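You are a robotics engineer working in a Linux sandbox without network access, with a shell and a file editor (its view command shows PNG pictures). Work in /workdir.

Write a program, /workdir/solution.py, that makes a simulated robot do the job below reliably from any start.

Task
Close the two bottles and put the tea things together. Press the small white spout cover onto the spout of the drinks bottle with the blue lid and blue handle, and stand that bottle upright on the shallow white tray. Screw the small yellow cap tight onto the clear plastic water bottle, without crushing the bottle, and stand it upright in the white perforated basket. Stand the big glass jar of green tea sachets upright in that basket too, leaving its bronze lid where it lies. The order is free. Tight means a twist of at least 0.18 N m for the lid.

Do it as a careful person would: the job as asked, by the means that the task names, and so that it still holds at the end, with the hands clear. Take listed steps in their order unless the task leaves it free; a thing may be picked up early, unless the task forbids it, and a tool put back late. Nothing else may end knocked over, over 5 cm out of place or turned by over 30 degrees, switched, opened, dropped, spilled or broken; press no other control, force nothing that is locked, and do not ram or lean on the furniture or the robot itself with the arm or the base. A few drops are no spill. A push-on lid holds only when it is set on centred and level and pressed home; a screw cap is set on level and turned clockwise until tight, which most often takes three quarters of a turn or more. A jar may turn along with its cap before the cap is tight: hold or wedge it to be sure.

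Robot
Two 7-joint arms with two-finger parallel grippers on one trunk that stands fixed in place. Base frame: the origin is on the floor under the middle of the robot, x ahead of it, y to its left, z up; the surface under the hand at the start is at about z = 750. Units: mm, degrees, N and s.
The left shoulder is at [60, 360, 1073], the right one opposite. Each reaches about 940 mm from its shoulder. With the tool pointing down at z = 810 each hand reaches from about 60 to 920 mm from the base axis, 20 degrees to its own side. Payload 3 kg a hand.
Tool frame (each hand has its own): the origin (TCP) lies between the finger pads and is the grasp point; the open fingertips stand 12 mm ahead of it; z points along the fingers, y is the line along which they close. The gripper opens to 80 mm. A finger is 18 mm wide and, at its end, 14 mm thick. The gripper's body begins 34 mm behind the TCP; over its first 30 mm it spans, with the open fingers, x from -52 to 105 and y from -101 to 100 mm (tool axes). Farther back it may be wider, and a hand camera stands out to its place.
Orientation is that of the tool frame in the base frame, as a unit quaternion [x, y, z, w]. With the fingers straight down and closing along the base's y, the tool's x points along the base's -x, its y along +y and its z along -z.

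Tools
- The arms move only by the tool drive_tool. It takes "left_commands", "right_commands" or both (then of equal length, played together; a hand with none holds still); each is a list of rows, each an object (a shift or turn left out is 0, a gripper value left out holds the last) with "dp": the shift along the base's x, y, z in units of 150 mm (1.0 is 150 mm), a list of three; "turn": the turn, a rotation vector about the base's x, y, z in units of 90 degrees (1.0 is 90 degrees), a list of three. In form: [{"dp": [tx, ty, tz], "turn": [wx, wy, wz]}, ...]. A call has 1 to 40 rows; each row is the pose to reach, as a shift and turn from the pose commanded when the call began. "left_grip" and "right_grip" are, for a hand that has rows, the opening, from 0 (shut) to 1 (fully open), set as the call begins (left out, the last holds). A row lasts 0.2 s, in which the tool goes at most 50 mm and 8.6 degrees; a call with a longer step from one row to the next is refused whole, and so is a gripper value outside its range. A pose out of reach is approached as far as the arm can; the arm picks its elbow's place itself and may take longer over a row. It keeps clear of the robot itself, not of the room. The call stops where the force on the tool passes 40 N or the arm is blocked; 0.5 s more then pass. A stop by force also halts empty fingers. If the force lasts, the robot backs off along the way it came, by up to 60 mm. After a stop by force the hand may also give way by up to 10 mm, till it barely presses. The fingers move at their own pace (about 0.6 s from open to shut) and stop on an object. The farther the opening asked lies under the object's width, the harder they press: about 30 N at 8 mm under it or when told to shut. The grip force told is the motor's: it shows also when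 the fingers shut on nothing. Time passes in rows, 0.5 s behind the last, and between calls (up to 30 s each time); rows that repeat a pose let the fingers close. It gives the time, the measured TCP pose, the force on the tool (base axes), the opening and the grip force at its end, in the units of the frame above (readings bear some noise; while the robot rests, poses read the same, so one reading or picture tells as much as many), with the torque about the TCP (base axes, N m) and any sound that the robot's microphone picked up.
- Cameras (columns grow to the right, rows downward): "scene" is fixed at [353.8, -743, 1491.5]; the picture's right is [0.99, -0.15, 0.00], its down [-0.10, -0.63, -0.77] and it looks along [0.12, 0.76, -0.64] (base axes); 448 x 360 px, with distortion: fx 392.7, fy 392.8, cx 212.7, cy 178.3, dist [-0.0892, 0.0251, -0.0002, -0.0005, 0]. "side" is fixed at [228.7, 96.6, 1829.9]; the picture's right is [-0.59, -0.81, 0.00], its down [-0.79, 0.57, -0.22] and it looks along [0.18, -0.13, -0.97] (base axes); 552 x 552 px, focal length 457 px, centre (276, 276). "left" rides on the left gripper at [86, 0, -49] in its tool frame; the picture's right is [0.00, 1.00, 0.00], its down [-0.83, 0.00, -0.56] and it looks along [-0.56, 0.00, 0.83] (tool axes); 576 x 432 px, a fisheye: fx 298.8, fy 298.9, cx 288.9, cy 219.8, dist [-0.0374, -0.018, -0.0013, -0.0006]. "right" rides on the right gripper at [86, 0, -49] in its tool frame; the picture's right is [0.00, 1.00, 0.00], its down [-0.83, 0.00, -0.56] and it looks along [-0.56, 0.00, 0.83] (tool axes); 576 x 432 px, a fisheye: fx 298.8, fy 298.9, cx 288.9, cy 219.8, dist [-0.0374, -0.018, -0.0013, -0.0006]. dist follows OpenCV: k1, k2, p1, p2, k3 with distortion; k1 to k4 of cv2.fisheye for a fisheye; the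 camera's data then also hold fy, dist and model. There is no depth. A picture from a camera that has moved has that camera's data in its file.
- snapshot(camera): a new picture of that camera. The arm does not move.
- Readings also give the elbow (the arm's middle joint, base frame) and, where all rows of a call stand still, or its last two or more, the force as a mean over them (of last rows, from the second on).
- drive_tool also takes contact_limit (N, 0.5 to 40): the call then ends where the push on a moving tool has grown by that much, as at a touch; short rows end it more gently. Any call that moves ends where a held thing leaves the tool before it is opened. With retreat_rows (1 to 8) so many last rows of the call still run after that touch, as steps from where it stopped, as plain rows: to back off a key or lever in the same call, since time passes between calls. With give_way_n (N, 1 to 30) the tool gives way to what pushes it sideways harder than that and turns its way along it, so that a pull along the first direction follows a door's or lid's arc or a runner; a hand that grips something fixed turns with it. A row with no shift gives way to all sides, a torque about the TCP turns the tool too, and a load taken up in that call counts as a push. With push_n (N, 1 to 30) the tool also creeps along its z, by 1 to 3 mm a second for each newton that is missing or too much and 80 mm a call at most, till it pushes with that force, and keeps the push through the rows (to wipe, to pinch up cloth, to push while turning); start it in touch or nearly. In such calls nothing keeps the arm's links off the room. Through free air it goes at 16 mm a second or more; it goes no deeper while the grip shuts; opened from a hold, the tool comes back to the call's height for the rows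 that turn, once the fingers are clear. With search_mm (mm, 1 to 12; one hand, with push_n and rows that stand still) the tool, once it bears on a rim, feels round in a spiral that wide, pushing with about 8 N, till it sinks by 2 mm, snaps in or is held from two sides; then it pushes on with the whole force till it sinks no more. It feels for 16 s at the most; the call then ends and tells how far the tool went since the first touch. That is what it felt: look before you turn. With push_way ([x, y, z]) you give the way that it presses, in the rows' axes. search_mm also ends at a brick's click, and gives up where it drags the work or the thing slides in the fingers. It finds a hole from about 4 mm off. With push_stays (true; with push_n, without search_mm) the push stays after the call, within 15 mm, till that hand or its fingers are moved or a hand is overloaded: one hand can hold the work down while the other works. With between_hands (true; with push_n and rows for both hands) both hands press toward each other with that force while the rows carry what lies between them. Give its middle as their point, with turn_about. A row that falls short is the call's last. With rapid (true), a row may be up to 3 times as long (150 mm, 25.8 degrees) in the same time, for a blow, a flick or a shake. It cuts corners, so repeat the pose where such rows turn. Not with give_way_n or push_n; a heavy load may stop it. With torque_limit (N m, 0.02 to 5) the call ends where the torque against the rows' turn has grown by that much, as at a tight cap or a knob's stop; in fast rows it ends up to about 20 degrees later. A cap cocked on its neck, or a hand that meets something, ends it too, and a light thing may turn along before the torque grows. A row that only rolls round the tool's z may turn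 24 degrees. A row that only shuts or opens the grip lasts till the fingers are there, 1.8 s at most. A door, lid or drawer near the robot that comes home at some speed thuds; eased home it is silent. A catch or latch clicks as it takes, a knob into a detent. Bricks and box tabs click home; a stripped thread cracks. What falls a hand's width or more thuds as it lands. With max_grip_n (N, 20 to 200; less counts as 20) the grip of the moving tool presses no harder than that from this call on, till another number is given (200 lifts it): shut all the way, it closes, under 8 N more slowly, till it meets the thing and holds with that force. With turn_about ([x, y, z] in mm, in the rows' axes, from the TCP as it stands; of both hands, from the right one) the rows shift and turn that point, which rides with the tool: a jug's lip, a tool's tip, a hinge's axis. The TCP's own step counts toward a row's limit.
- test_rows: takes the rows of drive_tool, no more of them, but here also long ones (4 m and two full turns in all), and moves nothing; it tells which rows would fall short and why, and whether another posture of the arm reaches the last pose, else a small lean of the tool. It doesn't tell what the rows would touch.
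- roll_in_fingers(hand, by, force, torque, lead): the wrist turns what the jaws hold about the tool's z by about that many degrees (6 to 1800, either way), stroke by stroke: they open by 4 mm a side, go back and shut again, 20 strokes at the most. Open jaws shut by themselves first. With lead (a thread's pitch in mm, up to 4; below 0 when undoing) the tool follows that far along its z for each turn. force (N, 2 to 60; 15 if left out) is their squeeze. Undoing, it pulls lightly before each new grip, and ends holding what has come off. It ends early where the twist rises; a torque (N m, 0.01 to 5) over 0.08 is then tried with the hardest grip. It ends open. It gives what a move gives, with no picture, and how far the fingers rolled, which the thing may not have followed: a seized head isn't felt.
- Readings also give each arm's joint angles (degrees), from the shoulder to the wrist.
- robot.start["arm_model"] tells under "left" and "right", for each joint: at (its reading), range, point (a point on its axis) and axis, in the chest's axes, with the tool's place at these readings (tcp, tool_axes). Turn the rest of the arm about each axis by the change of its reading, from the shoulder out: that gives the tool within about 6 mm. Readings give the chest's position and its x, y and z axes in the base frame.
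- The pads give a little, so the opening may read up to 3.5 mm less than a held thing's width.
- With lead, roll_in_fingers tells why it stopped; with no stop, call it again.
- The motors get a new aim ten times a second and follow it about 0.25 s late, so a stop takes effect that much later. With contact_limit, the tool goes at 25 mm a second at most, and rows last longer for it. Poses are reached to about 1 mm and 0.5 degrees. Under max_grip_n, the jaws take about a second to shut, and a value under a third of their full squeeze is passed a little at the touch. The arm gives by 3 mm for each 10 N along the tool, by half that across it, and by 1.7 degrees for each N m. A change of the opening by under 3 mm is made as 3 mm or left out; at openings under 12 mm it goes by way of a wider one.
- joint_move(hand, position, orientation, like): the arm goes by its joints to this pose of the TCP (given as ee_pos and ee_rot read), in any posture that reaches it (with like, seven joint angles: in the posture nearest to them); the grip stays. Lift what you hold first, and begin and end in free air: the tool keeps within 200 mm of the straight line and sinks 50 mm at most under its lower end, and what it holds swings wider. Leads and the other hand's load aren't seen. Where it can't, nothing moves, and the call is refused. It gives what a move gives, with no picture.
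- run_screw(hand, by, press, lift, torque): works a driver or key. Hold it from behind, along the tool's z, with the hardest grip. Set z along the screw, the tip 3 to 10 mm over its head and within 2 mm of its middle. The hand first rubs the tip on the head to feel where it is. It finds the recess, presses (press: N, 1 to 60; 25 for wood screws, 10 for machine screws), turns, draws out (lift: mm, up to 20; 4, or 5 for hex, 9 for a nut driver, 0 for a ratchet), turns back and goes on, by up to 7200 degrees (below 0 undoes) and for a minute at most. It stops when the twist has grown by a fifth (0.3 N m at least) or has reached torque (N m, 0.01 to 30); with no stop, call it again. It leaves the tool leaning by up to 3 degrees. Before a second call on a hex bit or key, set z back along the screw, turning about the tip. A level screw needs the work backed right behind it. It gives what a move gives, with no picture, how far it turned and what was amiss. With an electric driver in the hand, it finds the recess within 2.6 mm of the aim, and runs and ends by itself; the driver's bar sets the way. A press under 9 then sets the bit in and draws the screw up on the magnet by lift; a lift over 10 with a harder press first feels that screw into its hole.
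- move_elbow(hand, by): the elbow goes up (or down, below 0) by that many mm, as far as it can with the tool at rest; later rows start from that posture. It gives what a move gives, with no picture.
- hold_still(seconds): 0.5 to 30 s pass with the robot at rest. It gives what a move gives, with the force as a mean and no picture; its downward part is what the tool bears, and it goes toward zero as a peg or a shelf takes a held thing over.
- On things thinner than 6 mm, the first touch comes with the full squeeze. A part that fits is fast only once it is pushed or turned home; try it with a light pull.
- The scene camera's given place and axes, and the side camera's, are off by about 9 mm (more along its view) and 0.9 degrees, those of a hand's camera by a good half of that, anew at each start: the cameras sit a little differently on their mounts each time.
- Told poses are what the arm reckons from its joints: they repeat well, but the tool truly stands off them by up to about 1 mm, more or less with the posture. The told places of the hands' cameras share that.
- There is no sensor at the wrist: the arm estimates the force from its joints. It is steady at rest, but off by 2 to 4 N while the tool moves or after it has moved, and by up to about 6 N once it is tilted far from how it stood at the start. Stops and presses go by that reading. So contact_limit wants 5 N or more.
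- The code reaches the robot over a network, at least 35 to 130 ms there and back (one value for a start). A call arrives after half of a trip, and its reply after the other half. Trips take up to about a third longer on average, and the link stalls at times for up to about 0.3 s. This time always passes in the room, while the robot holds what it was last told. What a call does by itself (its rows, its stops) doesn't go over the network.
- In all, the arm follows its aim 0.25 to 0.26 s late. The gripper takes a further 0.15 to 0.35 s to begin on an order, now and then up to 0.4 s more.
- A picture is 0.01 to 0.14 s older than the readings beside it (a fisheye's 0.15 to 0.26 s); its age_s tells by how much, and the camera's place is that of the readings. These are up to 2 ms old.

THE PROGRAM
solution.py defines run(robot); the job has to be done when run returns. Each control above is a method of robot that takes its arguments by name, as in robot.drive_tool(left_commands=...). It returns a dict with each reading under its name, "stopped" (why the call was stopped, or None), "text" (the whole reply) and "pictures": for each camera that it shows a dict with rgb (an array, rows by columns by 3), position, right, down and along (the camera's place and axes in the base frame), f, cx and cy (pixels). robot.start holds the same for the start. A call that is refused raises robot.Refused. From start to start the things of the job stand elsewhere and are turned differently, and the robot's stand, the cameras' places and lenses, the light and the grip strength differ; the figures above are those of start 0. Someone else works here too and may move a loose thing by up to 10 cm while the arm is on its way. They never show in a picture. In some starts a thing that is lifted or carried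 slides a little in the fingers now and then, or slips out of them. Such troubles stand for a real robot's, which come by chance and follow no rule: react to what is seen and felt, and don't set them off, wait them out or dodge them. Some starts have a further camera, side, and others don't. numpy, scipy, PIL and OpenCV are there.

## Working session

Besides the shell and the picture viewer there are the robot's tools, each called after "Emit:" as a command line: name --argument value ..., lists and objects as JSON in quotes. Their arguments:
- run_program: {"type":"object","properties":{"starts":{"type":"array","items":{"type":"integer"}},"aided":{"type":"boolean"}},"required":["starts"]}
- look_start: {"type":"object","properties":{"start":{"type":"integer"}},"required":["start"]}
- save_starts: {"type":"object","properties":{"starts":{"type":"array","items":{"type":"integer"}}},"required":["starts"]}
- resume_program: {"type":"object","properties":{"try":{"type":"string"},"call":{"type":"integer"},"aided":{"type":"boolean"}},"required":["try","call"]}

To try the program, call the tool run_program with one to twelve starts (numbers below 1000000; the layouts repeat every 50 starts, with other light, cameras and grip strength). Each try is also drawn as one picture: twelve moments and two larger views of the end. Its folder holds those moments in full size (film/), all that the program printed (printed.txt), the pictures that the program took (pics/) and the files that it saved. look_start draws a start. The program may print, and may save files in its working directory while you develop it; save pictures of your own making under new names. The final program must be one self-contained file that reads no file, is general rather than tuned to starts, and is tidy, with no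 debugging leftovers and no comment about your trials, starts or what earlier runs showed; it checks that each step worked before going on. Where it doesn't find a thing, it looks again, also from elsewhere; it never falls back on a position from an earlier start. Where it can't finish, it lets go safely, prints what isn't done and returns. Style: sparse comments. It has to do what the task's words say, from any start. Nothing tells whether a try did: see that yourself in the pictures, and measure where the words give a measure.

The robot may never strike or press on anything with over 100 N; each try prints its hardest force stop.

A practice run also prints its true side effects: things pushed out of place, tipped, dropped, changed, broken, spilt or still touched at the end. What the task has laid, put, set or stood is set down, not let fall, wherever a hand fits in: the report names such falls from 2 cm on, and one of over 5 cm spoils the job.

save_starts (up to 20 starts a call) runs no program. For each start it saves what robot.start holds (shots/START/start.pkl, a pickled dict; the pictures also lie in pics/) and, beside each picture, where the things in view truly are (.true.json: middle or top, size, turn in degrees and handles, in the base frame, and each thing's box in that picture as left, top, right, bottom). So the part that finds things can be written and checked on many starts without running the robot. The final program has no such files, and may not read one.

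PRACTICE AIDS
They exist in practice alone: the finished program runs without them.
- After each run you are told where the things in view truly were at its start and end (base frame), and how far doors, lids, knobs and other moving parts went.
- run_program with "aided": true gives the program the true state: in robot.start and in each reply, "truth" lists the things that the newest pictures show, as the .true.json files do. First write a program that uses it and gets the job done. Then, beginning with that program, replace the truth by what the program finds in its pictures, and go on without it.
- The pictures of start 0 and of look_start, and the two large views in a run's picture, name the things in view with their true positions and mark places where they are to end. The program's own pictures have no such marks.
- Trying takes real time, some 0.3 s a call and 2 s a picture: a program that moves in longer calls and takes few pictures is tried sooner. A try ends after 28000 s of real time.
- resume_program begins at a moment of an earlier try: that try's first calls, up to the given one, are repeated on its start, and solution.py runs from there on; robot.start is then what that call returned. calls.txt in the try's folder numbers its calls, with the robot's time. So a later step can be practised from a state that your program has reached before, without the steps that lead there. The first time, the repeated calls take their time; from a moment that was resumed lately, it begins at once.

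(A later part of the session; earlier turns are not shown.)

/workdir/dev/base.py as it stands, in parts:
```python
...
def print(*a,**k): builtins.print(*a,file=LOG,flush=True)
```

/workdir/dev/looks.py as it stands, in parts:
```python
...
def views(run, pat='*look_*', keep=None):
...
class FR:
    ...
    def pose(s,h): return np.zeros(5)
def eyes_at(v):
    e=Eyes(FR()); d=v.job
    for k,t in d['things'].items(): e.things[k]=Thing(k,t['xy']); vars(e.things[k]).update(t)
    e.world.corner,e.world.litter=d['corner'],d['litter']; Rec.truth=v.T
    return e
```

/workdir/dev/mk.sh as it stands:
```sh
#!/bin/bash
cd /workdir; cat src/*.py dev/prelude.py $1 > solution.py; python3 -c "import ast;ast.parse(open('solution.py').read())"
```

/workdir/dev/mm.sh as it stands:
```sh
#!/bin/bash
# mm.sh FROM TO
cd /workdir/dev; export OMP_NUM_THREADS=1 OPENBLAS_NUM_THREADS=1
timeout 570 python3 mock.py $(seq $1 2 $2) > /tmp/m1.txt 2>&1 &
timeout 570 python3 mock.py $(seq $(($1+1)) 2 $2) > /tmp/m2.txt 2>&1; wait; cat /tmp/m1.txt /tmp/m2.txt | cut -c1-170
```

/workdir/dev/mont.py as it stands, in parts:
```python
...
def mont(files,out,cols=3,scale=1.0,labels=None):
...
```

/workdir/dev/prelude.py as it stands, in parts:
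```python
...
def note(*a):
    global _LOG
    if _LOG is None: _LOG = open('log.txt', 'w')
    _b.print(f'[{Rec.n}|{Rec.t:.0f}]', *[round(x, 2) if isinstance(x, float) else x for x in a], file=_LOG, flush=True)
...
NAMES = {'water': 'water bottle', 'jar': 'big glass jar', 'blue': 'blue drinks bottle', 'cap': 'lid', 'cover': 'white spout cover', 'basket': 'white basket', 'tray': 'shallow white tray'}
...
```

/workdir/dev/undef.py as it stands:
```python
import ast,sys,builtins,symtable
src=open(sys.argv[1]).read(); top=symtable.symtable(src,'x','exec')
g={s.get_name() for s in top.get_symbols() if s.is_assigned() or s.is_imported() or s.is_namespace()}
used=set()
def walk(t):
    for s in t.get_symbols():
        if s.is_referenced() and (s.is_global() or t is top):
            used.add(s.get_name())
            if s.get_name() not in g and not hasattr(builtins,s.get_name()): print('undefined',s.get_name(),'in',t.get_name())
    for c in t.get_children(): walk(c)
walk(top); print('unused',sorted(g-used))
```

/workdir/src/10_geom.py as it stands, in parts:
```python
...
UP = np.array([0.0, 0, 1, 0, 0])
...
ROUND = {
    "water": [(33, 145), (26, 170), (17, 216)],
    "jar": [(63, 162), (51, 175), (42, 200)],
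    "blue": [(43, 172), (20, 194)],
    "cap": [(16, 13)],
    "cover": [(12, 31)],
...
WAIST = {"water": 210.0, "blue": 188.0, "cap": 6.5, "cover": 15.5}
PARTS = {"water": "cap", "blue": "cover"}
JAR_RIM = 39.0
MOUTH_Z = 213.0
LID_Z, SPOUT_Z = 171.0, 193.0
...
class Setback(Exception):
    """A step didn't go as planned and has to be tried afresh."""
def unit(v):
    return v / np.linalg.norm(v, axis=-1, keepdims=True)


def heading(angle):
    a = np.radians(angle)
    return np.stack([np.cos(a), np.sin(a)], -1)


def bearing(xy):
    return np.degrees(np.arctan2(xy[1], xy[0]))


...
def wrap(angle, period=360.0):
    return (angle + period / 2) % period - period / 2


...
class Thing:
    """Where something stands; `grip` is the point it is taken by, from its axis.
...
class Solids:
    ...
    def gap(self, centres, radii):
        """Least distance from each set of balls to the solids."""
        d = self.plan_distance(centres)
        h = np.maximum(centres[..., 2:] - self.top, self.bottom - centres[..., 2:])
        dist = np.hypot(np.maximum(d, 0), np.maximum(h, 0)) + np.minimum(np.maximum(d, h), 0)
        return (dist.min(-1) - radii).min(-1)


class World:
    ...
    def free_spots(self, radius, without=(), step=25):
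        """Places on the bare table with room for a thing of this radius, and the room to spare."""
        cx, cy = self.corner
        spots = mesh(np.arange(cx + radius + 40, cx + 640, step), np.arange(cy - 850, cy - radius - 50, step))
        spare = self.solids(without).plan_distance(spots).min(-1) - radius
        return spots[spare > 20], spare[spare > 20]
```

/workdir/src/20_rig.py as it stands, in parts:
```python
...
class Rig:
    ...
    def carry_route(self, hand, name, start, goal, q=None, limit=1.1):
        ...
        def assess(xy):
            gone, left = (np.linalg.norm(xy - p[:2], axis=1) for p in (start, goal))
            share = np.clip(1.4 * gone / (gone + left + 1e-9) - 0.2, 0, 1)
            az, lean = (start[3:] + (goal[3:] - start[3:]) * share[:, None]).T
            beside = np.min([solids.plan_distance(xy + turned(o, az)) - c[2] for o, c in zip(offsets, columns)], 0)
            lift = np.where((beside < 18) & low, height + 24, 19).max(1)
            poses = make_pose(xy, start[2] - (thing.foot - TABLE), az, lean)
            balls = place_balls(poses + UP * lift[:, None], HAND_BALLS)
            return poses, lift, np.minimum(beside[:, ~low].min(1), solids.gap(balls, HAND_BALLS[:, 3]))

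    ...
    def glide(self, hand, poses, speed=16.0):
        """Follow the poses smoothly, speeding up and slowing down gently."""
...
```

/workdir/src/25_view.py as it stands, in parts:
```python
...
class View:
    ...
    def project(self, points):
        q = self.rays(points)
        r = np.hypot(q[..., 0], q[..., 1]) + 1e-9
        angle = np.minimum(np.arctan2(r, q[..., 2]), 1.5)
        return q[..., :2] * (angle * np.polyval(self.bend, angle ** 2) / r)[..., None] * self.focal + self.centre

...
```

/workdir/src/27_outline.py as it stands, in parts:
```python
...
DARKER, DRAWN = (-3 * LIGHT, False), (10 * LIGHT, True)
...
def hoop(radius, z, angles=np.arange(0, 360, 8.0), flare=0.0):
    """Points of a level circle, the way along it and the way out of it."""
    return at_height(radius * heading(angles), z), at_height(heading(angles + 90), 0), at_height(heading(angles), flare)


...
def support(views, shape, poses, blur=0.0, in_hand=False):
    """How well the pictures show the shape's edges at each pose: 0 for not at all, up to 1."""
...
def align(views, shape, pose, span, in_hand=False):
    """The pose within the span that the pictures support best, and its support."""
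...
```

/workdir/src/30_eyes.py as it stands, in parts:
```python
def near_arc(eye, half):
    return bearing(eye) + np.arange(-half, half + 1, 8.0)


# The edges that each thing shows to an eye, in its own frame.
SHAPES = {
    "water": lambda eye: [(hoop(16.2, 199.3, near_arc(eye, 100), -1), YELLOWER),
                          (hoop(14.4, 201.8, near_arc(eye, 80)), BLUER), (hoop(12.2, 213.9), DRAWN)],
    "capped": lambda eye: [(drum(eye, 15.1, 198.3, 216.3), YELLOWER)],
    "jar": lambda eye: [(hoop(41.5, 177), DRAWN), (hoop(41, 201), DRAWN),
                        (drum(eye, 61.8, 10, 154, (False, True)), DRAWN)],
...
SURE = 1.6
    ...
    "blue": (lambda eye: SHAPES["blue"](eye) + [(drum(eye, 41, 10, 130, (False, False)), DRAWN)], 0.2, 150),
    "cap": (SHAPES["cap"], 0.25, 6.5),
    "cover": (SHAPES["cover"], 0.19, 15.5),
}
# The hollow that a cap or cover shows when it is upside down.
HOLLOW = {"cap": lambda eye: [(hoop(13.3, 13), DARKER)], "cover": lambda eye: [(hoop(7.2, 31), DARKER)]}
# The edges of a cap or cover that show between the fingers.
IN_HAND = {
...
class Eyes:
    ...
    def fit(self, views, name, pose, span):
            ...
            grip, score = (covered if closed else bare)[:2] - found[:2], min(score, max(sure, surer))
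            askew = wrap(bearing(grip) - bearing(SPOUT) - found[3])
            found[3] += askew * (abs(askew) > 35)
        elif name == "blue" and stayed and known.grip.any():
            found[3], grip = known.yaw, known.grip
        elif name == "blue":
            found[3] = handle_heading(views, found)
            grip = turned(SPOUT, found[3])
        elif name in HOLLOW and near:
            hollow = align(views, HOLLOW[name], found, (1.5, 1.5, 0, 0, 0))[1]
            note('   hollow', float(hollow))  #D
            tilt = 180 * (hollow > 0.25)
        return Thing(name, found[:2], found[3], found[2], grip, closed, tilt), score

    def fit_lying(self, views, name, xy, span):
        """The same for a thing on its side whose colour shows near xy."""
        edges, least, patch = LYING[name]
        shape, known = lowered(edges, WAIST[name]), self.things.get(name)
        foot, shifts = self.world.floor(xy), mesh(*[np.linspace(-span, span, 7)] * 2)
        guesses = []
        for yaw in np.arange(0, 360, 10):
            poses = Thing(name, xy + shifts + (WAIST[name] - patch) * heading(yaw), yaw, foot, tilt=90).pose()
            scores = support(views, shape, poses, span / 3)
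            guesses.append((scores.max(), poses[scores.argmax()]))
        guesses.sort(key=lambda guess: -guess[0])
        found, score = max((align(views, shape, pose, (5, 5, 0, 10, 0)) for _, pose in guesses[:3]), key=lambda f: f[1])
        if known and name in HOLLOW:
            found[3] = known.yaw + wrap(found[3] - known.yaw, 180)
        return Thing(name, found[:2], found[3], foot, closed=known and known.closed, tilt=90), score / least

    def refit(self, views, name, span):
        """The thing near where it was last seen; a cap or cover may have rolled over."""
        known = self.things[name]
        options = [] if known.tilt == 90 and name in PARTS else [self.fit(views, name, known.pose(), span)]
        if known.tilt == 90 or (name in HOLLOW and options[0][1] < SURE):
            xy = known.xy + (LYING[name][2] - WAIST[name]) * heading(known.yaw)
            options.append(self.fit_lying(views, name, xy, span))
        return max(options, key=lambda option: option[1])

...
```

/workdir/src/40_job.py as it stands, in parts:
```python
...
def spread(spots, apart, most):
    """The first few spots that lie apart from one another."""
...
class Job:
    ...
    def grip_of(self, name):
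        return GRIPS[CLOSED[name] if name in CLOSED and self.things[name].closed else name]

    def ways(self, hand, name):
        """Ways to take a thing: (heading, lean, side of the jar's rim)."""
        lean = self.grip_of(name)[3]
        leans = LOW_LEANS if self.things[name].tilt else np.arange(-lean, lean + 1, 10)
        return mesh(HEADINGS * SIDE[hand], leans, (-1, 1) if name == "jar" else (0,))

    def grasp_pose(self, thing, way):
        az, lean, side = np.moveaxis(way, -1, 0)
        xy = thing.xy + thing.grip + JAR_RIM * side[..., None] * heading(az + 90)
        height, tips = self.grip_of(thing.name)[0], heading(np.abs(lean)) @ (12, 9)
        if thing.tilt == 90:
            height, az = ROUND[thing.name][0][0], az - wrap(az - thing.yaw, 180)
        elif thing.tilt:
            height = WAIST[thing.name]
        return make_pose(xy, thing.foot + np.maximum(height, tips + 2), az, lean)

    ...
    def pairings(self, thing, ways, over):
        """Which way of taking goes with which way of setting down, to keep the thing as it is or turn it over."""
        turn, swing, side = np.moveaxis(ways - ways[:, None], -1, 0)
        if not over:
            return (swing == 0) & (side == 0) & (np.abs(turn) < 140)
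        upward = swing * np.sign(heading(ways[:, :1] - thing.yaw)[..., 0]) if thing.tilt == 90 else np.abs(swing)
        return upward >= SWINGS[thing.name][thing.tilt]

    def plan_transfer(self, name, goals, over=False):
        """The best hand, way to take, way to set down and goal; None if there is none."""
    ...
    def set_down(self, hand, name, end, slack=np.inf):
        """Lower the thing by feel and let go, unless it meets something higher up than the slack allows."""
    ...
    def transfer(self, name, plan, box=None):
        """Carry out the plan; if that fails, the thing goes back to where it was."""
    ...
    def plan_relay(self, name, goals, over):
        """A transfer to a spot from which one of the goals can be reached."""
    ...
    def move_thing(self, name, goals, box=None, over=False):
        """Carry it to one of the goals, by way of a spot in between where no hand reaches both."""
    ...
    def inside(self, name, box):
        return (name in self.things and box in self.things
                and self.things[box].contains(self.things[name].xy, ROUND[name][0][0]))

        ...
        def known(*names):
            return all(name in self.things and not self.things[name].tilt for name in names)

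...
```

```bash
cd /workdir; dev/mk.sh dev/empty.py; cat dev/off.py | head -30; cd dev; export OMP_NUM_THREADS=1 OPENBLAS_NUM_THREADS=1; (timeout 560 python3 p4.py 0 > /tmp/a.txt 2>&1 & timeout 560 python3 p4.py 1 > /tmp/b.txt 2>&1; wait); cat /tmp/a.txt /tmp/b.txt
```

```text
import sys,os,glob,pickle,json
src=''.join(open(f).read() for f in sorted(glob.glob('/workdir/src/*.py')))+open('/workdir/dev/prelude.py').read()
exec(compile(src,'all','exec'))
def note(*a): print(*[round(x,2) if isinstance(x,float) else x for x in a])
from mont import mont
class Fake:
    Refused=RuntimeError
    def __init__(s,n): s.start=pickle.load(open(f'/workdir/shots/{n}/start.pkl','rb'))
def rd(f):
    d=pickle.load(open(f,'rb'))
    if 'png' in d: d['rgb']=cv2.imdecode(d['png'],1)[...,::-1].copy()
    return d
4 cap 90 nopick [547.  62.] 91 [350. 395.] 68.0 12
4 cap 90 nopick [494. 127.] 66 [350. 395.] 23.0 11
4 cover 90 no [499.  81.] 110 [350. 395.] 69.0 12
8 cap 180 nopick [521. -55.] 32 [350. 445.] 19.0 12
8 cap 90 nopick [405. 165.] 117 [350. 445.] 36.0 12
12 cover 90 nopick [451. -16.] 28 [350. 495.] 55.0 12
16 cover 180 nopick [529. -32.] -38 [300. 395.] 14.0 12
16 cover 90 nopick [651. 136.] 176 [300. 395.] 71.0 12
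20 cap 90 nopick [731. 114.] -174 [300. 395.] 99.0 12
20 cover 90 nopick [582. 121.] 38 [300. 395.] 30.0 12
24 cap 90 nopick [408.  -7.] 163 [200. 495.] 32.0 12
28 cap 90 nopick [ 482. -150.] -168 [400. 445.] 61.0 12
('cap', 90, 'direct') 9
('cap', 90, 'nopick') 6
('cap', 90, 'relay') 1
('cap', 180, 'direct') 13
('cap', 180, 'nopick') 1
('cap', 180, 'relay') 2
('cover', 90, 'direct') 6
('cover', 90, 'no') 1
('cover', 90, 'nopick') 3
('cover', 90, 'relay') 6
('cover', 180, 'direct') 15
('cover', 180, 'nopick') 1
345.20428562164307
1 cap 90 nopick [490. 126.] 18 [300. 445.] 78.0 12
1 cover 180 nopick [464.  29.] -71 [300. 445.] 13.0 12
1 cover 90 nopick [524. 218.] 173 [300. 445.] 16.0 12
1 cover 90 nopick [505.  78.] 169 [300. 445.] 67.0 12
9 cap 180 nopick [521. -55.] 32 [350. 395.] 18.0 6
9 cap 90 nopick [593. 166.] 151 [350. 395.] 49.0 8
9 cover 180 nopick [621. 164.] -37 [350. 395.] 63.0 11
13 cap 90 nopick [647. 248.] 82 [400. 495.] 84.0 4
13 cap 90 nopick [436.  51.] -152 [400. 495.] 34.0 10
13 cover 180 no [ 772. -103.] -40 [400. 495.] 82.0 5
13 cover 90 nopick [551.  64.] 1 [400. 495.] 30.0 10
13 cover 90 no [731. 114.] -174 [400. 495.] 106.0 7
17 cap 90 nopick [517.  57.] -128 [400. 495.] 57.0 6
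17 cover 180 nopick [658.   8.] -132 [400. 495.] 13.0 12
21 cover 180 nopick [502.  13.] 61 [350. 445.] 21.0 12
21 cover 90 nopick [520. -27.] 168 [350. 445.] 55.0 12
25 cap 90 nopick [378.  45.] -48 [350. 445.] 66.0 12
25 cover 180 nopick [492. 172.] 89 [350. 445.] 16.0 12
29 cover 90 nopick [691. -46.] 48 [200. 495.] 71.0 12
('cap', 90, 'direct') 7
('cap', 90, 'nopick') 6
('cap', 90, 'relay') 3
('cap', 180, 'direct') 14
('cap', 180, 'nopick') 1
('cap', 180, 'relay') 1
('cover', 90, 'direct') 5
('cover', 90, 'no') 1
('cover', 90, 'nopick') 5
('cover', 90, 'relay') 5
('cover', 180, 'direct') 10
('cover', 180, 'no') 1
('cover', 180, 'nopick') 5
293.1573781967163
```

```bash
cd /workdir; cat dev/mont.py dev/looks.py | head -80; ls runs/028_start58/*look_cover* runs/028_start55/*look_cover* runs/028_start64/*look_cover*
```

```text
import sys,cv2,numpy as np,os
def mont(files,out,cols=3,scale=1.0,labels=None):
    ims=[]
    for i,f in enumerate(files):
        im=cv2.imread(f) if isinstance(f,str) else f
        if im is None: im=np.zeros((100,100,3),np.uint8)
        im=cv2.resize(im,None,fx=scale,fy=scale,interpolation=cv2.INTER_CUBIC if scale>1 else cv2.INTER_AREA)
        l=labels[i] if labels else (f[-28:] if isinstance(f,str) else '')
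        cv2.putText(im,l,(3,14),0,0.45,(0,255,255),1)
        ims.append(im)
    h=max(i.shape[0] for i in ims);w=max(i.shape[1] for i in ims)
    rows=(len(ims)+cols-1)//cols
    M=np.zeros((rows*h,cols*w,3),np.uint8)
    for k,i in enumerate(ims):
        r,c=divmod(k,cols);M[r*h:r*h+i.shape[0],c*w:c*w+i.shape[1]]=i
    cv2.imwrite(out,M)
if __name__=='__main__':
    mont(sys.argv[4:],sys.argv[1],int(sys.argv[2]),float(sys.argv[3]))
"""Close-up views of newer runs, with the cameras as the program had them."""
from data import *
def views(run, pat='*look_*', keep=None):
    T={}
    for f in sorted(glob.glob(f'{run}/v*.pkl')):
        d=pickle.load(open(f,'rb'))
        for t in d['truth'] or []: T[t['name']]=t
        import fnmatch
        if not fnmatch.fnmatch(os.path.basename(f),pat+'.pkl') or not d.get('job') or (keep and not keep(d)): continue
        d['rgb']=cv2.imdecode(d['png'],1)[...,::-1].copy(); h=d['cam']
        cam=Camera(d,np.array(d['state'][h+'_ee_pos'])); vars(cam).update(d['job']['cams'][h])
        v=View(d,cam,pose_of(d['state'],h),d['state'][h+'_finger_gap'])
        v.T=dict(T); v.tag=d['tag']; v.hand=h; v.rgb=d['rgb']; v.n=d['n']; v.run=run; v.state=d['state']; v.job=d['job']
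        yield v
class FR:
    def __init__(s): s.world=World(); s.robot=Fake(0)
    def pose(s,h): return np.zeros(5)
def eyes_at(v):
    e=Eyes(FR()); d=v.job
    for k,t in d['things'].items(): e.things[k]=Thing(k,t['xy']); vars(e.things[k]).update(t)
    e.world.corner,e.world.litter=d['corner'],d['litter']; Rec.truth=v.T
    return e
runs/028_start55/v158_right_look_cover.pkl
runs/028_start55/v160_right_look_cover.pkl
runs/028_start55/v190_right_look_cover.pkl
runs/028_start55/v193_right_look_cover.pkl
runs/028_start55/v220_right_look_cover.pkl
runs/028_start55/v255_right_look_cover.pkl
runs/028_start55/v257_right_look_cover.pkl
runs/028_start58/v227_left_look_cover.pkl
runs/028_start58/v229_left_look_cover.pkl
runs/028_start58/v268_left_look_cover.pkl
runs/028_start58/v299_left_look_cover.pkl
runs/028_start58/v302_left_look_cover.pkl
runs/028_start58/v313_left_look_cover.pkl
runs/028_start58/v355_left_look_cover.pkl
runs/028_start58/v393_left_look_cover.pkl
runs/028_start58/v432_left_look_cover.pkl
runs/028_start58/v434_left_look_cover.pkl
runs/028_start58/v447_left_look_cover.pkl
runs/028_start58/v571_left_look_cover.pkl
runs/028_start58/v573_left_look_cover.pkl
runs/028_start58/v598_left_look_cover.pkl
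runs/028_start58/v600_left_look_cover.pkl
runs/028_start64/v245_left_look_cover.pkl
runs/028_start64/v247_left_look_cover.pkl
runs/028_start64/v257_left_look_cover.pkl
runs/028_start64/v259_left_look_cover.pkl
runs/028_start64/v288_left_look_cover.pkl
runs/028_start64/v290_left_look_cover.pkl
runs/028_start64/v299_left_look_cover.pkl
runs/028_start64/v301_left_look_cover.pkl
runs/028_start64/v333_left_look_cover.pkl
runs/028_start64/v358_left_look_cover.pkl
runs/028_start64/v361_left_look_cover.pkl
runs/028_start64/v431_left_look_cover.pkl
runs/028_start64/v456_left_look_cover.pkl
runs/028_start64/v458_left_look_cover.pkl
```

```bash
cd /workdir/dev; cat > l9.py <<'E'
from looks import *
ims=[];labs=[]
for run in ('028_start55','028_start58','028_start64'):
    for v in views('/workdir/runs/'+run,'*look_cover'):
        t=v.job['things'].get('cover')
        if not t or t['tilt']!=90: continue
        e=eyes_at(v); th,sc=e.refit([v],'cover',12)
        p=v.project(th.pose()[:3]).astype(int)
        im=np.pad(v.rgb,((60,60),(60,60),(0,0)))[p[1]:p[1]+120,p[0]:p[0]+120,::-1]
        ims.append(im.copy()); labs.append(f"{run[-2:]} {v.n} az{v.pose[3]:.0f} l{v.pose[4]:.0f} y{th.yaw:.0f}")
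mont(ims,'/workdir/view/a.png',5,2.0,labs)
E
python3 l9.py >/dev/null
```

```text
(no output)
```

View /workdir/view/a.png

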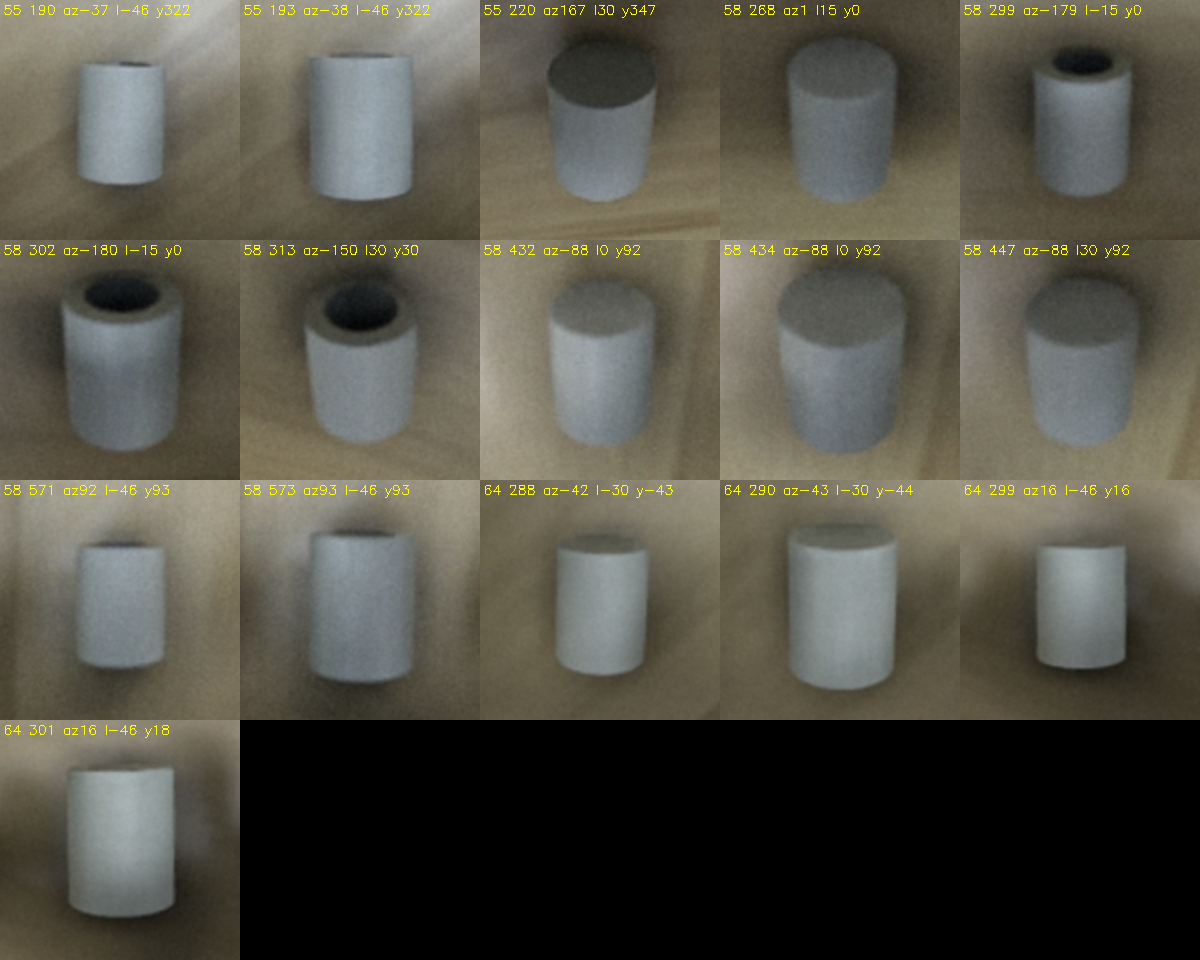

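```bash
cd /workdir; python3 - <<'E'
import re
def sub(f,a,b):
    s=open(f).read(); assert s.count(a)==1,(f,a,s.count(a)); open(f,'w').write(s.replace(a,b))
f='src/20_rig.py'
sub(f,"lift = np.where((beside < 18) & low, height + 24, 19).max(1)","lift = np.where((beside < 18) & low, np.maximum(height + 24, 1.6 * height), 19).max(1)")
f='src/30_eyes.py'
sub(f,'''    "cap": (SHAPES["cap"], 0.25, 6.5),
    "cover": (SHAPES["cover"], 0.19, 15.5),
}
# The hollow that a cap or cover shows when it is upside down.
HOLLOW = {"cap": lambda eye: [(hoop(13.3, 13), DARKER)], "cover": lambda eye: [(hoop(7.2, 31), DARKER)]}
''','''    "cap": (lambda eye: SHAPES["cap"](eye) + hollow("cap", eye), 0.25, 6.5),
    "cover": (lambda eye: SHAPES["cover"](eye) + hollow("cover", eye), 0.19, 15.5),
}
''')
sub(f,'''    return bearing(eye) + np.arange(-half, half + 1, 8.0)

''','''    return bearing(eye) + np.arange(-half, half + 1, 8.0)


def hollow(name, eye):
    """The dark mouth of a cap or cover, if the eye looks into it."""
    return [(hoop(BORE[name], 0), DARKER)] if unit(eye)[2] < -0.25 else []

''')
sub(f,'''        elif name in HOLLOW and near:
            hollow = align(views, HOLLOW[name], found, (1.5, 1.5, 0, 0, 0))[1]
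            note('   hollow', float(hollow))  #D
            tilt = 180 * (hollow > 0.25)
''','''        elif name in BORE and near:
            overturned = found + (0, 0, 2 * WAIST[name], 0, 180)
            dark = align(views, lambda eye: hollow(name, eye), overturned, (1.5, 1.5, 0, 0, 0))[1]
            note('   hollow', float(dark))  #D
            tilt = 180 * (dark > 0.25)
''')
sub(f,'''        if known and name in HOLLOW:
            found[3] = known.yaw + wrap(found[3] - known.yaw, 180)
''','''        if known and name in BORE:
            found[3] = known.yaw + wrap(found[3] - known.yaw, 180)
            same, reverse = (support(views, shape, found[None] + (0, 0, 0, turn, 0))[0] for turn in (0, 180))
            note('   same/reverse', float(same), float(reverse))  #D
            found[3] += 180 * (reverse > 1.1 * same)
''')
sub(f,"(name in HOLLOW and options[0][1] < SURE)","(name in BORE and options[0][1] < SURE)")
f='src/10_geom.py'
sub(f,'''JAR_RIM = 39.0
''','''BORE = {"cap": 13.3, "cover": 7.2}
JAR_RIM = 39.0
''')
f='src/40_job.py'
sub(f,"az - wrap(az - thing.yaw, 180)","az - wrap(az - thing.yaw, 90 if thing.name in BORE else 180)")
sub(f,'''        upward = swing * np.sign(heading(ways[:, :1] - thing.yaw)[..., 0]) if thing.tilt == 90 else np.abs(swing)''',
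'''        upward = swing * np.round(heading(ways[:, :1] - thing.yaw)[..., 0]) if thing.tilt == 90 else np.abs(swing)''')
E
grep -n "PARTS.values()" src/*.py; grep -n "def holds" -A3 src/40_job.py
```

```text
src/40_job.py:134:        for _ in range(2 if name in PARTS.values() and way[1] <= 10 else 1):
src/40_job.py:534:                if name in PARTS.values() and self.holds(hand, name):
121:    def holds(self, hand, name):
122-        return abs(self.rig.gap(hand) - self.grip_of(name)[2]) < 3.6
123-
124-    def let_go(self, hand, name):
```

```bash
cd /workdir; cat > dev/sub.py <<'E'
def sub(f,a,b):
    f='/workdir/src/'+{'g':'10_geom.py','r':'20_rig.py','v':'25_view.py','o':'27_outline.py','c':'28_calib.py','e':'30_eyes.py','j':'40_job.py'}[f]
    s=open(f).read(); assert s.count(a)==1,(f,a,s.count(a)); open(f,'w').write(s.replace(a,b))
E
cd dev; python3 - <<'E'
from sub import sub
sub('j','''        return abs(self.rig.gap(hand) - self.grip_of(name)[2]) < 3.6
''','''        lying = name in BORE and name in self.things and self.things[name].tilt == 90
        widths = [self.grip_of(name)[2]] + ([2 * WAIST[name]] if lying else [])
        return any(abs(self.rig.gap(hand) - width) < 3.6 for width in widths)
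''')
sub('j',"range(2 if name in PARTS.values() and","range(2 if name in BORE and")
sub('j',"if name in PARTS.values() and self.holds","if name in BORE and self.holds")
sub('j','''            if np.linalg.norm(thing.xy - known.xy) > 20 or thing.tilt != known.tilt:
''','''            reverse = thing.tilt == 90 and abs(wrap(thing.yaw - known.yaw)) > 90
            if np.linalg.norm(thing.xy - known.xy) > 20 or thing.tilt != known.tilt or reverse:
''')
sub('j','''        if rig.pose(hand)[2] > end[2] + 26:
            rig.glide(hand, [end + UP * 22], 12)
''','''        if rig.pose(hand)[2] > end[2] + 36:
            rig.glide(hand, [end + UP * 32], 12)
''')
sub('j',"self.set_down(hand, name, end, 13)",'self.set_down(hand, name, end, 13 if box == "tray" else 28)')
sub('j','''        for _ in range(2 if goals else 0):
            plan = self.plan_transfer(name, goals, over)
            if plan:
                return self.transfer(name, plan, box)
            plan = self.plan_relay(name, goals, over)
            if plan is None:
                break
            self.transfer(name, plan)
        raise Setback(f"the {name} can't be carried there now")
''','''        for _ in range(3 if goals else 0):
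            plan = self.plan_transfer(name, goals, over)
            if plan:
                return self.transfer(name, plan, box)
            plan = self.plan_relay(name, goals, over)
            if plan:
                self.transfer(name, plan)
            elif not (name in BORE and self.make_room(self.things[name].xy)):
                break
        raise Setback(f"the {name} can't be carried there now")

    def make_room(self, xy):
        """Carry the nearest bottle or jar away from this place; False if none is in the way."""
        distance, name = min((np.linalg.norm(self.things[name].xy - xy) - ROUND[name][0][0], name)
                             for name in ("jar", *PARTS) if name in self.things)
        thing = self.things[name]
        if distance > 130 or thing.tilt or self.inside(name, "basket"):
            return False
        spots, spare = self.world.free_spots(ROUND[name][0][0] + 10, [name])
        cost = np.linalg.norm(spots - thing.xy, axis=1) + 4 * np.maximum(240 - np.linalg.norm(spots - xy, axis=1), 0)
        self.move_thing(name, [Thing(name, spot) for spot in spread(spots[np.argsort(cost)], 60, 6)])
        return True
''')
sub('j',"cost = np.linalg.norm(spots - near, axis=1) - 3 * np.minimum(spare, 60)","cost = np.linalg.norm(spots - near, axis=1) - 3 * np.minimum(spare, 100)")
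sub('j',"tries[text] < 7]","tries[text] < 9]")
E
cat > l9.py <<'E'
from looks import *
import off
for run in ('028_start55','028_start58','028_start64'):
  for name in ('cover','cap'):
    for v in views('/workdir/runs/'+run,'*look_'+name):
        t=v.job['things'].get(name)
        if not t or not (t['tilt'] or v.T[NAMES[name]].get('tilt',0)>45): continue
        e=eyes_at(v); print(run,v.n,name,'lean',round(v.pose[4]),'known',t['tilt'],round(t['yaw']),end=' '); th,sc=e.refit([v],name,12)
        print('    ->',th.tilt,round(th.yaw),round(sc,2))
E
python3 l9.py | paste -sd' ' | sed 's/028_/\n/g' | sed 's/  */ /g'
```

```text
start55 190 cover lean -46 known 90 323 hollow -0.1 same/reverse 0.31 0.38 -> 90 502 2.0 
start55 193 cover lean -46 known 90 322 hollow -0.09 same/reverse 0.38 0.26 -> 90 322 1.98 
start55 220 cover lean 30 known 90 347 hollow -0.05 same/reverse 0.38 0.2 -> 90 347 2.03 
start55 340 cap lean 0 known 0 0 hollow 0.43 -> 180 0 1.92 
start55 359 cap lean 30 known 180 0 hollow 0.48 -> 180 0 1.99 
start55 385 cap lean 15 known 90 138 hollow 0.05 same/reverse 0.53 0.34 -> 90 137 2.1 
start58 268 cover lean 15 known 90 1 hollow -0.05 same/reverse 0.23 0.44 -> 90 180 2.31 
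start58 299 cover lean -15 known 90 1 hollow -0.07 same/reverse 0.33 0.25 -> 90 1 1.74 
start58 302 cover lean -15 known 90 0 hollow -0.05 same/reverse 0.3 0.4 -> 90 180 2.09 
start58 313 cover lean 30 known 90 30 hollow -0.04 same/reverse 0.3 0.35 -> 90 210 1.86 
start58 355 cover lean 0 known 0 45 hollow 0.5 -> 180 45 2.41 
start58 393 cover lean 15 known 180 45 hollow 0.54 -> 180 45 2.15 
start58 432 cover lean 0 known 90 92 hollow -0.07 same/reverse 0.39 0.22 -> 90 92 2.06 
start58 434 cover lean 0 known 90 92 hollow -0.04 same/reverse 0.37 0.18 -> 90 91 1.95 
start58 447 cover lean 30 known 90 92 hollow -0.04 same/reverse 0.36 0.18 -> 90 92 1.9 
start58 571 cover lean -46 known 90 92 hollow -0.03 same/reverse 0.32 0.23 -> 90 93 1.67 
start58 573 cover lean -46 known 90 93 hollow -0.05 same/reverse 0.3 0.22 -> 90 93 1.57 
start58 101 cap lean 30 known 180 0 hollow 0.42 -> 180 0 1.75 
start58 127 cap lean -15 known 90 107 hollow -0.09 same/reverse 0.5 0.36 -> 90 108 2.01 
start58 129 cap lean -15 known 90 108 hollow -0.07 same/reverse 0.51 0.34 -> 90 106 2.02 
start58 138 cap lean 15 known 90 105 hollow -0.02 same/reverse 0.51 0.34 -> 90 108 2.04 
start64 288 cover lean -30 known 90 -42 hollow -0.09 same/reverse 0.4 0.33 -> 90 -43 2.09 
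start64 290 cover lean -30 known 90 -43 hollow -0.09 same/reverse 0.24 0.42 -> 90 136 2.22 
start64 299 cover lean -46 known 90 16 hollow -0.08 same/reverse 0.39 0.29 -> 90 16 2.03 
start64 301 cover lean -46 known 90 16 hollow -0.1 same/reverse 0.2 0.36 -> 90 198 1.9 
start64 333 cover lean 0 known 0 -117 hollow 0.56 -> 180 -117 2.6 
start64 358 cover lean -30 known 180 -117 hollow 0.51 -> 180 -117 2.41 
start64 361 cover lean -30 known 180 -117 hollow 0.5 -> 180 -117 2.56 
start64 431 cover lean 0 known 0 0 hollow 0.52 -> 180 0 2.6 
start64 456 cover lean -46 known 180 0 hollow 0.52 -> 180 0 2.03 
start64 458 cover lean -46 known 180 0 hollow 0.52 -> 180 0 1.7 
start64 97 cap lean 30 known 180 0 hollow 0.37 -> 180 0 1.99
```

```bash
cd /workdir/dev; python3 - <<'E'
from sub import sub
sub('e','''        if known and name in BORE:
            found[3] = known.yaw + wrap(found[3] - known.yaw, 180)
            same, reverse = (support(views, shape, found[None] + (0, 0, 0, turn, 0))[0] for turn in (0, 180))
            note('   same/reverse', float(same), float(reverse))  #D
            found[3] += 180 * (reverse > 1.1 * same)
''','''        if known and name in BORE:
            found[3] = known.yaw + wrap(found[3] - known.yaw, 180)
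            same, reverse = (align(views, shape, found + (0, 0, 0, turn, 0), (3, 3, 0, 0, 0)) for turn in (0, 180))
            note('   same/reverse', float(same[1]), float(reverse[1]))  #D
            found, score = reverse if reverse[1] > 1.08 * same[1] else same
''')
E
python3 l9.py | paste -sd' ' | sed 's/028_/\n/g' | sed 's/  */ /g' | grep same
```

```text
start55 190 cover lean -46 known 90 323 hollow -0.1 same/reverse 0.38 0.38 -> 90 322 1.97 
start55 193 cover lean -46 known 90 322 hollow -0.09 same/reverse 0.38 0.37 -> 90 322 1.98 
start55 220 cover lean 30 known 90 347 hollow -0.05 same/reverse 0.38 0.22 -> 90 347 2.01 
start55 385 cap lean 15 known 90 138 hollow 0.05 same/reverse 0.53 0.35 -> 90 137 2.1 
start58 268 cover lean 15 known 90 1 hollow -0.05 same/reverse 0.26 0.44 -> 90 180 2.3 
start58 299 cover lean -15 known 90 1 hollow -0.07 same/reverse 0.33 0.38 -> 90 181 2.0 
start58 302 cover lean -15 known 90 0 hollow -0.05 same/reverse 0.34 0.4 -> 90 180 2.09 
start58 313 cover lean 30 known 90 30 hollow -0.04 same/reverse 0.31 0.35 -> 90 210 1.86 
start58 432 cover lean 0 known 90 92 hollow -0.07 same/reverse 0.39 0.25 -> 90 92 2.06 
start58 434 cover lean 0 known 90 92 hollow -0.04 same/reverse 0.37 0.22 -> 90 91 1.95 
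start58 447 cover lean 30 known 90 92 hollow -0.04 same/reverse 0.36 0.21 -> 90 92 1.9 
start58 571 cover lean -46 known 90 92 hollow -0.03 same/reverse 0.32 0.32 -> 90 93 1.67 
start58 573 cover lean -46 known 90 93 hollow -0.05 same/reverse 0.3 0.3 -> 90 93 1.57 
start58 127 cap lean -15 known 90 107 hollow -0.09 same/reverse 0.5 0.37 -> 90 108 2.01 
start58 129 cap lean -15 known 90 108 hollow -0.07 same/reverse 0.51 0.36 -> 90 106 2.02 
start58 138 cap lean 15 known 90 105 hollow -0.02 same/reverse 0.51 0.35 -> 90 108 2.03 
start64 288 cover lean -30 known 90 -42 hollow -0.09 same/reverse 0.4 0.39 -> 90 -43 2.09 
start64 290 cover lean -30 known 90 -43 hollow -0.09 same/reverse 0.29 0.42 -> 90 136 2.23 
start64 299 cover lean -46 known 90 16 hollow -0.08 same/reverse 0.39 0.38 -> 90 16 2.04 
start64 301 cover lean -46 known 90 16 hollow -0.1 same/reverse 0.36 0.36 -> 90 18 1.89 
```

```bash
cd /workdir/dev; export OMP_NUM_THREADS=1 OPENBLAS_NUM_THREADS=1; (timeout 570 python3 p4.py 0 > /tmp/a.txt 2>&1 & timeout 570 python3 p4.py 1 > /tmp/b.txt 2>&1; wait); cat /tmp/a.txt /tmp/b.txt
```

```text
4 cap 90 nopick [547.  62.] 91 [350. 395.] 68.0 11
4 cap 90 nopick [494. 127.] 66 [350. 395.] 23.0 12
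4 cover 90 no [499.  81.] 110 [350. 395.] 69.0 12
8 cap 180 nopick [521. -55.] 32 [350. 445.] 19.0 12
8 cap 90 no [405. 165.] 117 [350. 445.] 36.0 12
16 cover 180 nopick [529. -32.] -38 [300. 395.] 14.0 12
20 cover 90 nopick [582. 121.] 38 [300. 395.] 30.0 12
28 cap 90 nopick [ 482. -150.] -168 [400. 445.] 61.0 12
('cap', 90, 'direct') 9
('cap', 90, 'no') 1
('cap', 90, 'nopick') 3
('cap', 90, 'relay') 3
('cap', 180, 'direct') 13
('cap', 180, 'nopick') 1
('cap', 180, 'relay') 2
('cover', 90, 'direct') 6
('cover', 90, 'no') 1
('cover', 90, 'nopick') 1
('cover', 90, 'relay') 8
('cover', 180, 'direct') 15
('cover', 180, 'nopick') 1
354.82275390625
1 cover 180 nopick [464.  29.] -71 [300. 445.] 13.0 12
1 cover 90 nopick [524. 218.] 173 [300. 445.] 16.0 12
9 cap 180 nopick [521. -55.] 32 [350. 395.] 18.0 7
9 cap 90 nopick [593. 166.] 151 [350. 395.] 49.0 7
9 cover 180 nopick [621. 164.] -37 [350. 395.] 63.0 10
9 cover 90 no [672.  34.] 112 [350. 395.] 113.0 10
13 cap 90 nopick [436.  51.] -152 [400. 495.] 34.0 10
13 cover 90 nopick [551.  64.] 1 [400. 495.] 30.0 11
17 cap 90 nopick [517.  57.] -128 [400. 495.] 57.0 6
17 cover 180 nopick [658.   8.] -132 [400. 495.] 13.0 10
21 cover 180 nopick [502.  13.] 61 [350. 445.] 21.0 12
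21 cover 90 nopick [520. -27.] 168 [350. 445.] 55.0 12
25 cap 90 nopick [378.  45.] -48 [350. 445.] 66.0 12
25 cover 180 nopick [492. 172.] 89 [350. 445.] 16.0 12
('cap', 90, 'direct') 7
('cap', 90, 'nopick') 4
('cap', 90, 'relay') 5
('cap', 180, 'direct') 13
('cap', 180, 'nopick') 1
('cap', 180, 'relay') 2
('cover', 90, 'direct') 5
('cover', 90, 'no') 1
('cover', 90, 'nopick') 3
('cover', 90, 'relay') 7
('cover', 180, 'direct') 10
('cover', 180, 'nopick') 5
('cover', 180, 'relay') 1
314.9515149593353
```

```bash
cd /workdir; dev/mm.sh 0 15
```

```text
0 calls 164 room 13 grip take fetch | drift 79 set_down transfer move_thing  14s
2 calls 165 room 19 feel take fetch | drift 58 set_down transfer move_thing  14s
4 calls 167 room 19 feel take fetch | drift 53 let_go set_down transfer  16s
6 calls 173 room 25 grip take fetch | drift 47 press_home press_cover run  14s
8 calls 168 room 27 grip take fetch | drift 54 let_go set_down transfer  13s
10 calls 168 room 20 move take transfer | drift 42 set_down transfer move_thing  12s
12 calls 172 room 29 move take transfer | drift 141 let_go set_down transfer  14s
14 calls 169 room 11 grip let_go tighten | drift 39 take fetch screw_cap  12s
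1 calls 167 room 16 grip take fetch | drift 46 set_down transfer move_thing  15s
3 calls 166 room 18 feel take fetch | drift 38 screw_cap run <module>  18s
5 calls 164 room 24 feel take transfer | drift 18 seat screw_cap run {('short', 'steadying', '__enter__')} 15s
7 calls 170 room 17 glide carry transfer | drift 53 set_down transfer move_thing  14s
9 calls 186 room 16 grip take transfer | drift 175 let_go set_down transfer  24s
11 calls 162 room 17 feel take fetch | drift 37 travel take transfer  13s
13 calls 172 room 20 feel take fetch | drift 42 let_go tighten screw_cap  20s
15 calls 178 room 21 grip take transfer | drift 56 let_go set_down transfer  12s
```

```bash
cd /workdir; dev/mk.sh dev/empty.py; python3 dev/undef.py solution.py
```

```text
unused ['_time', 'load_job', 'run']
```

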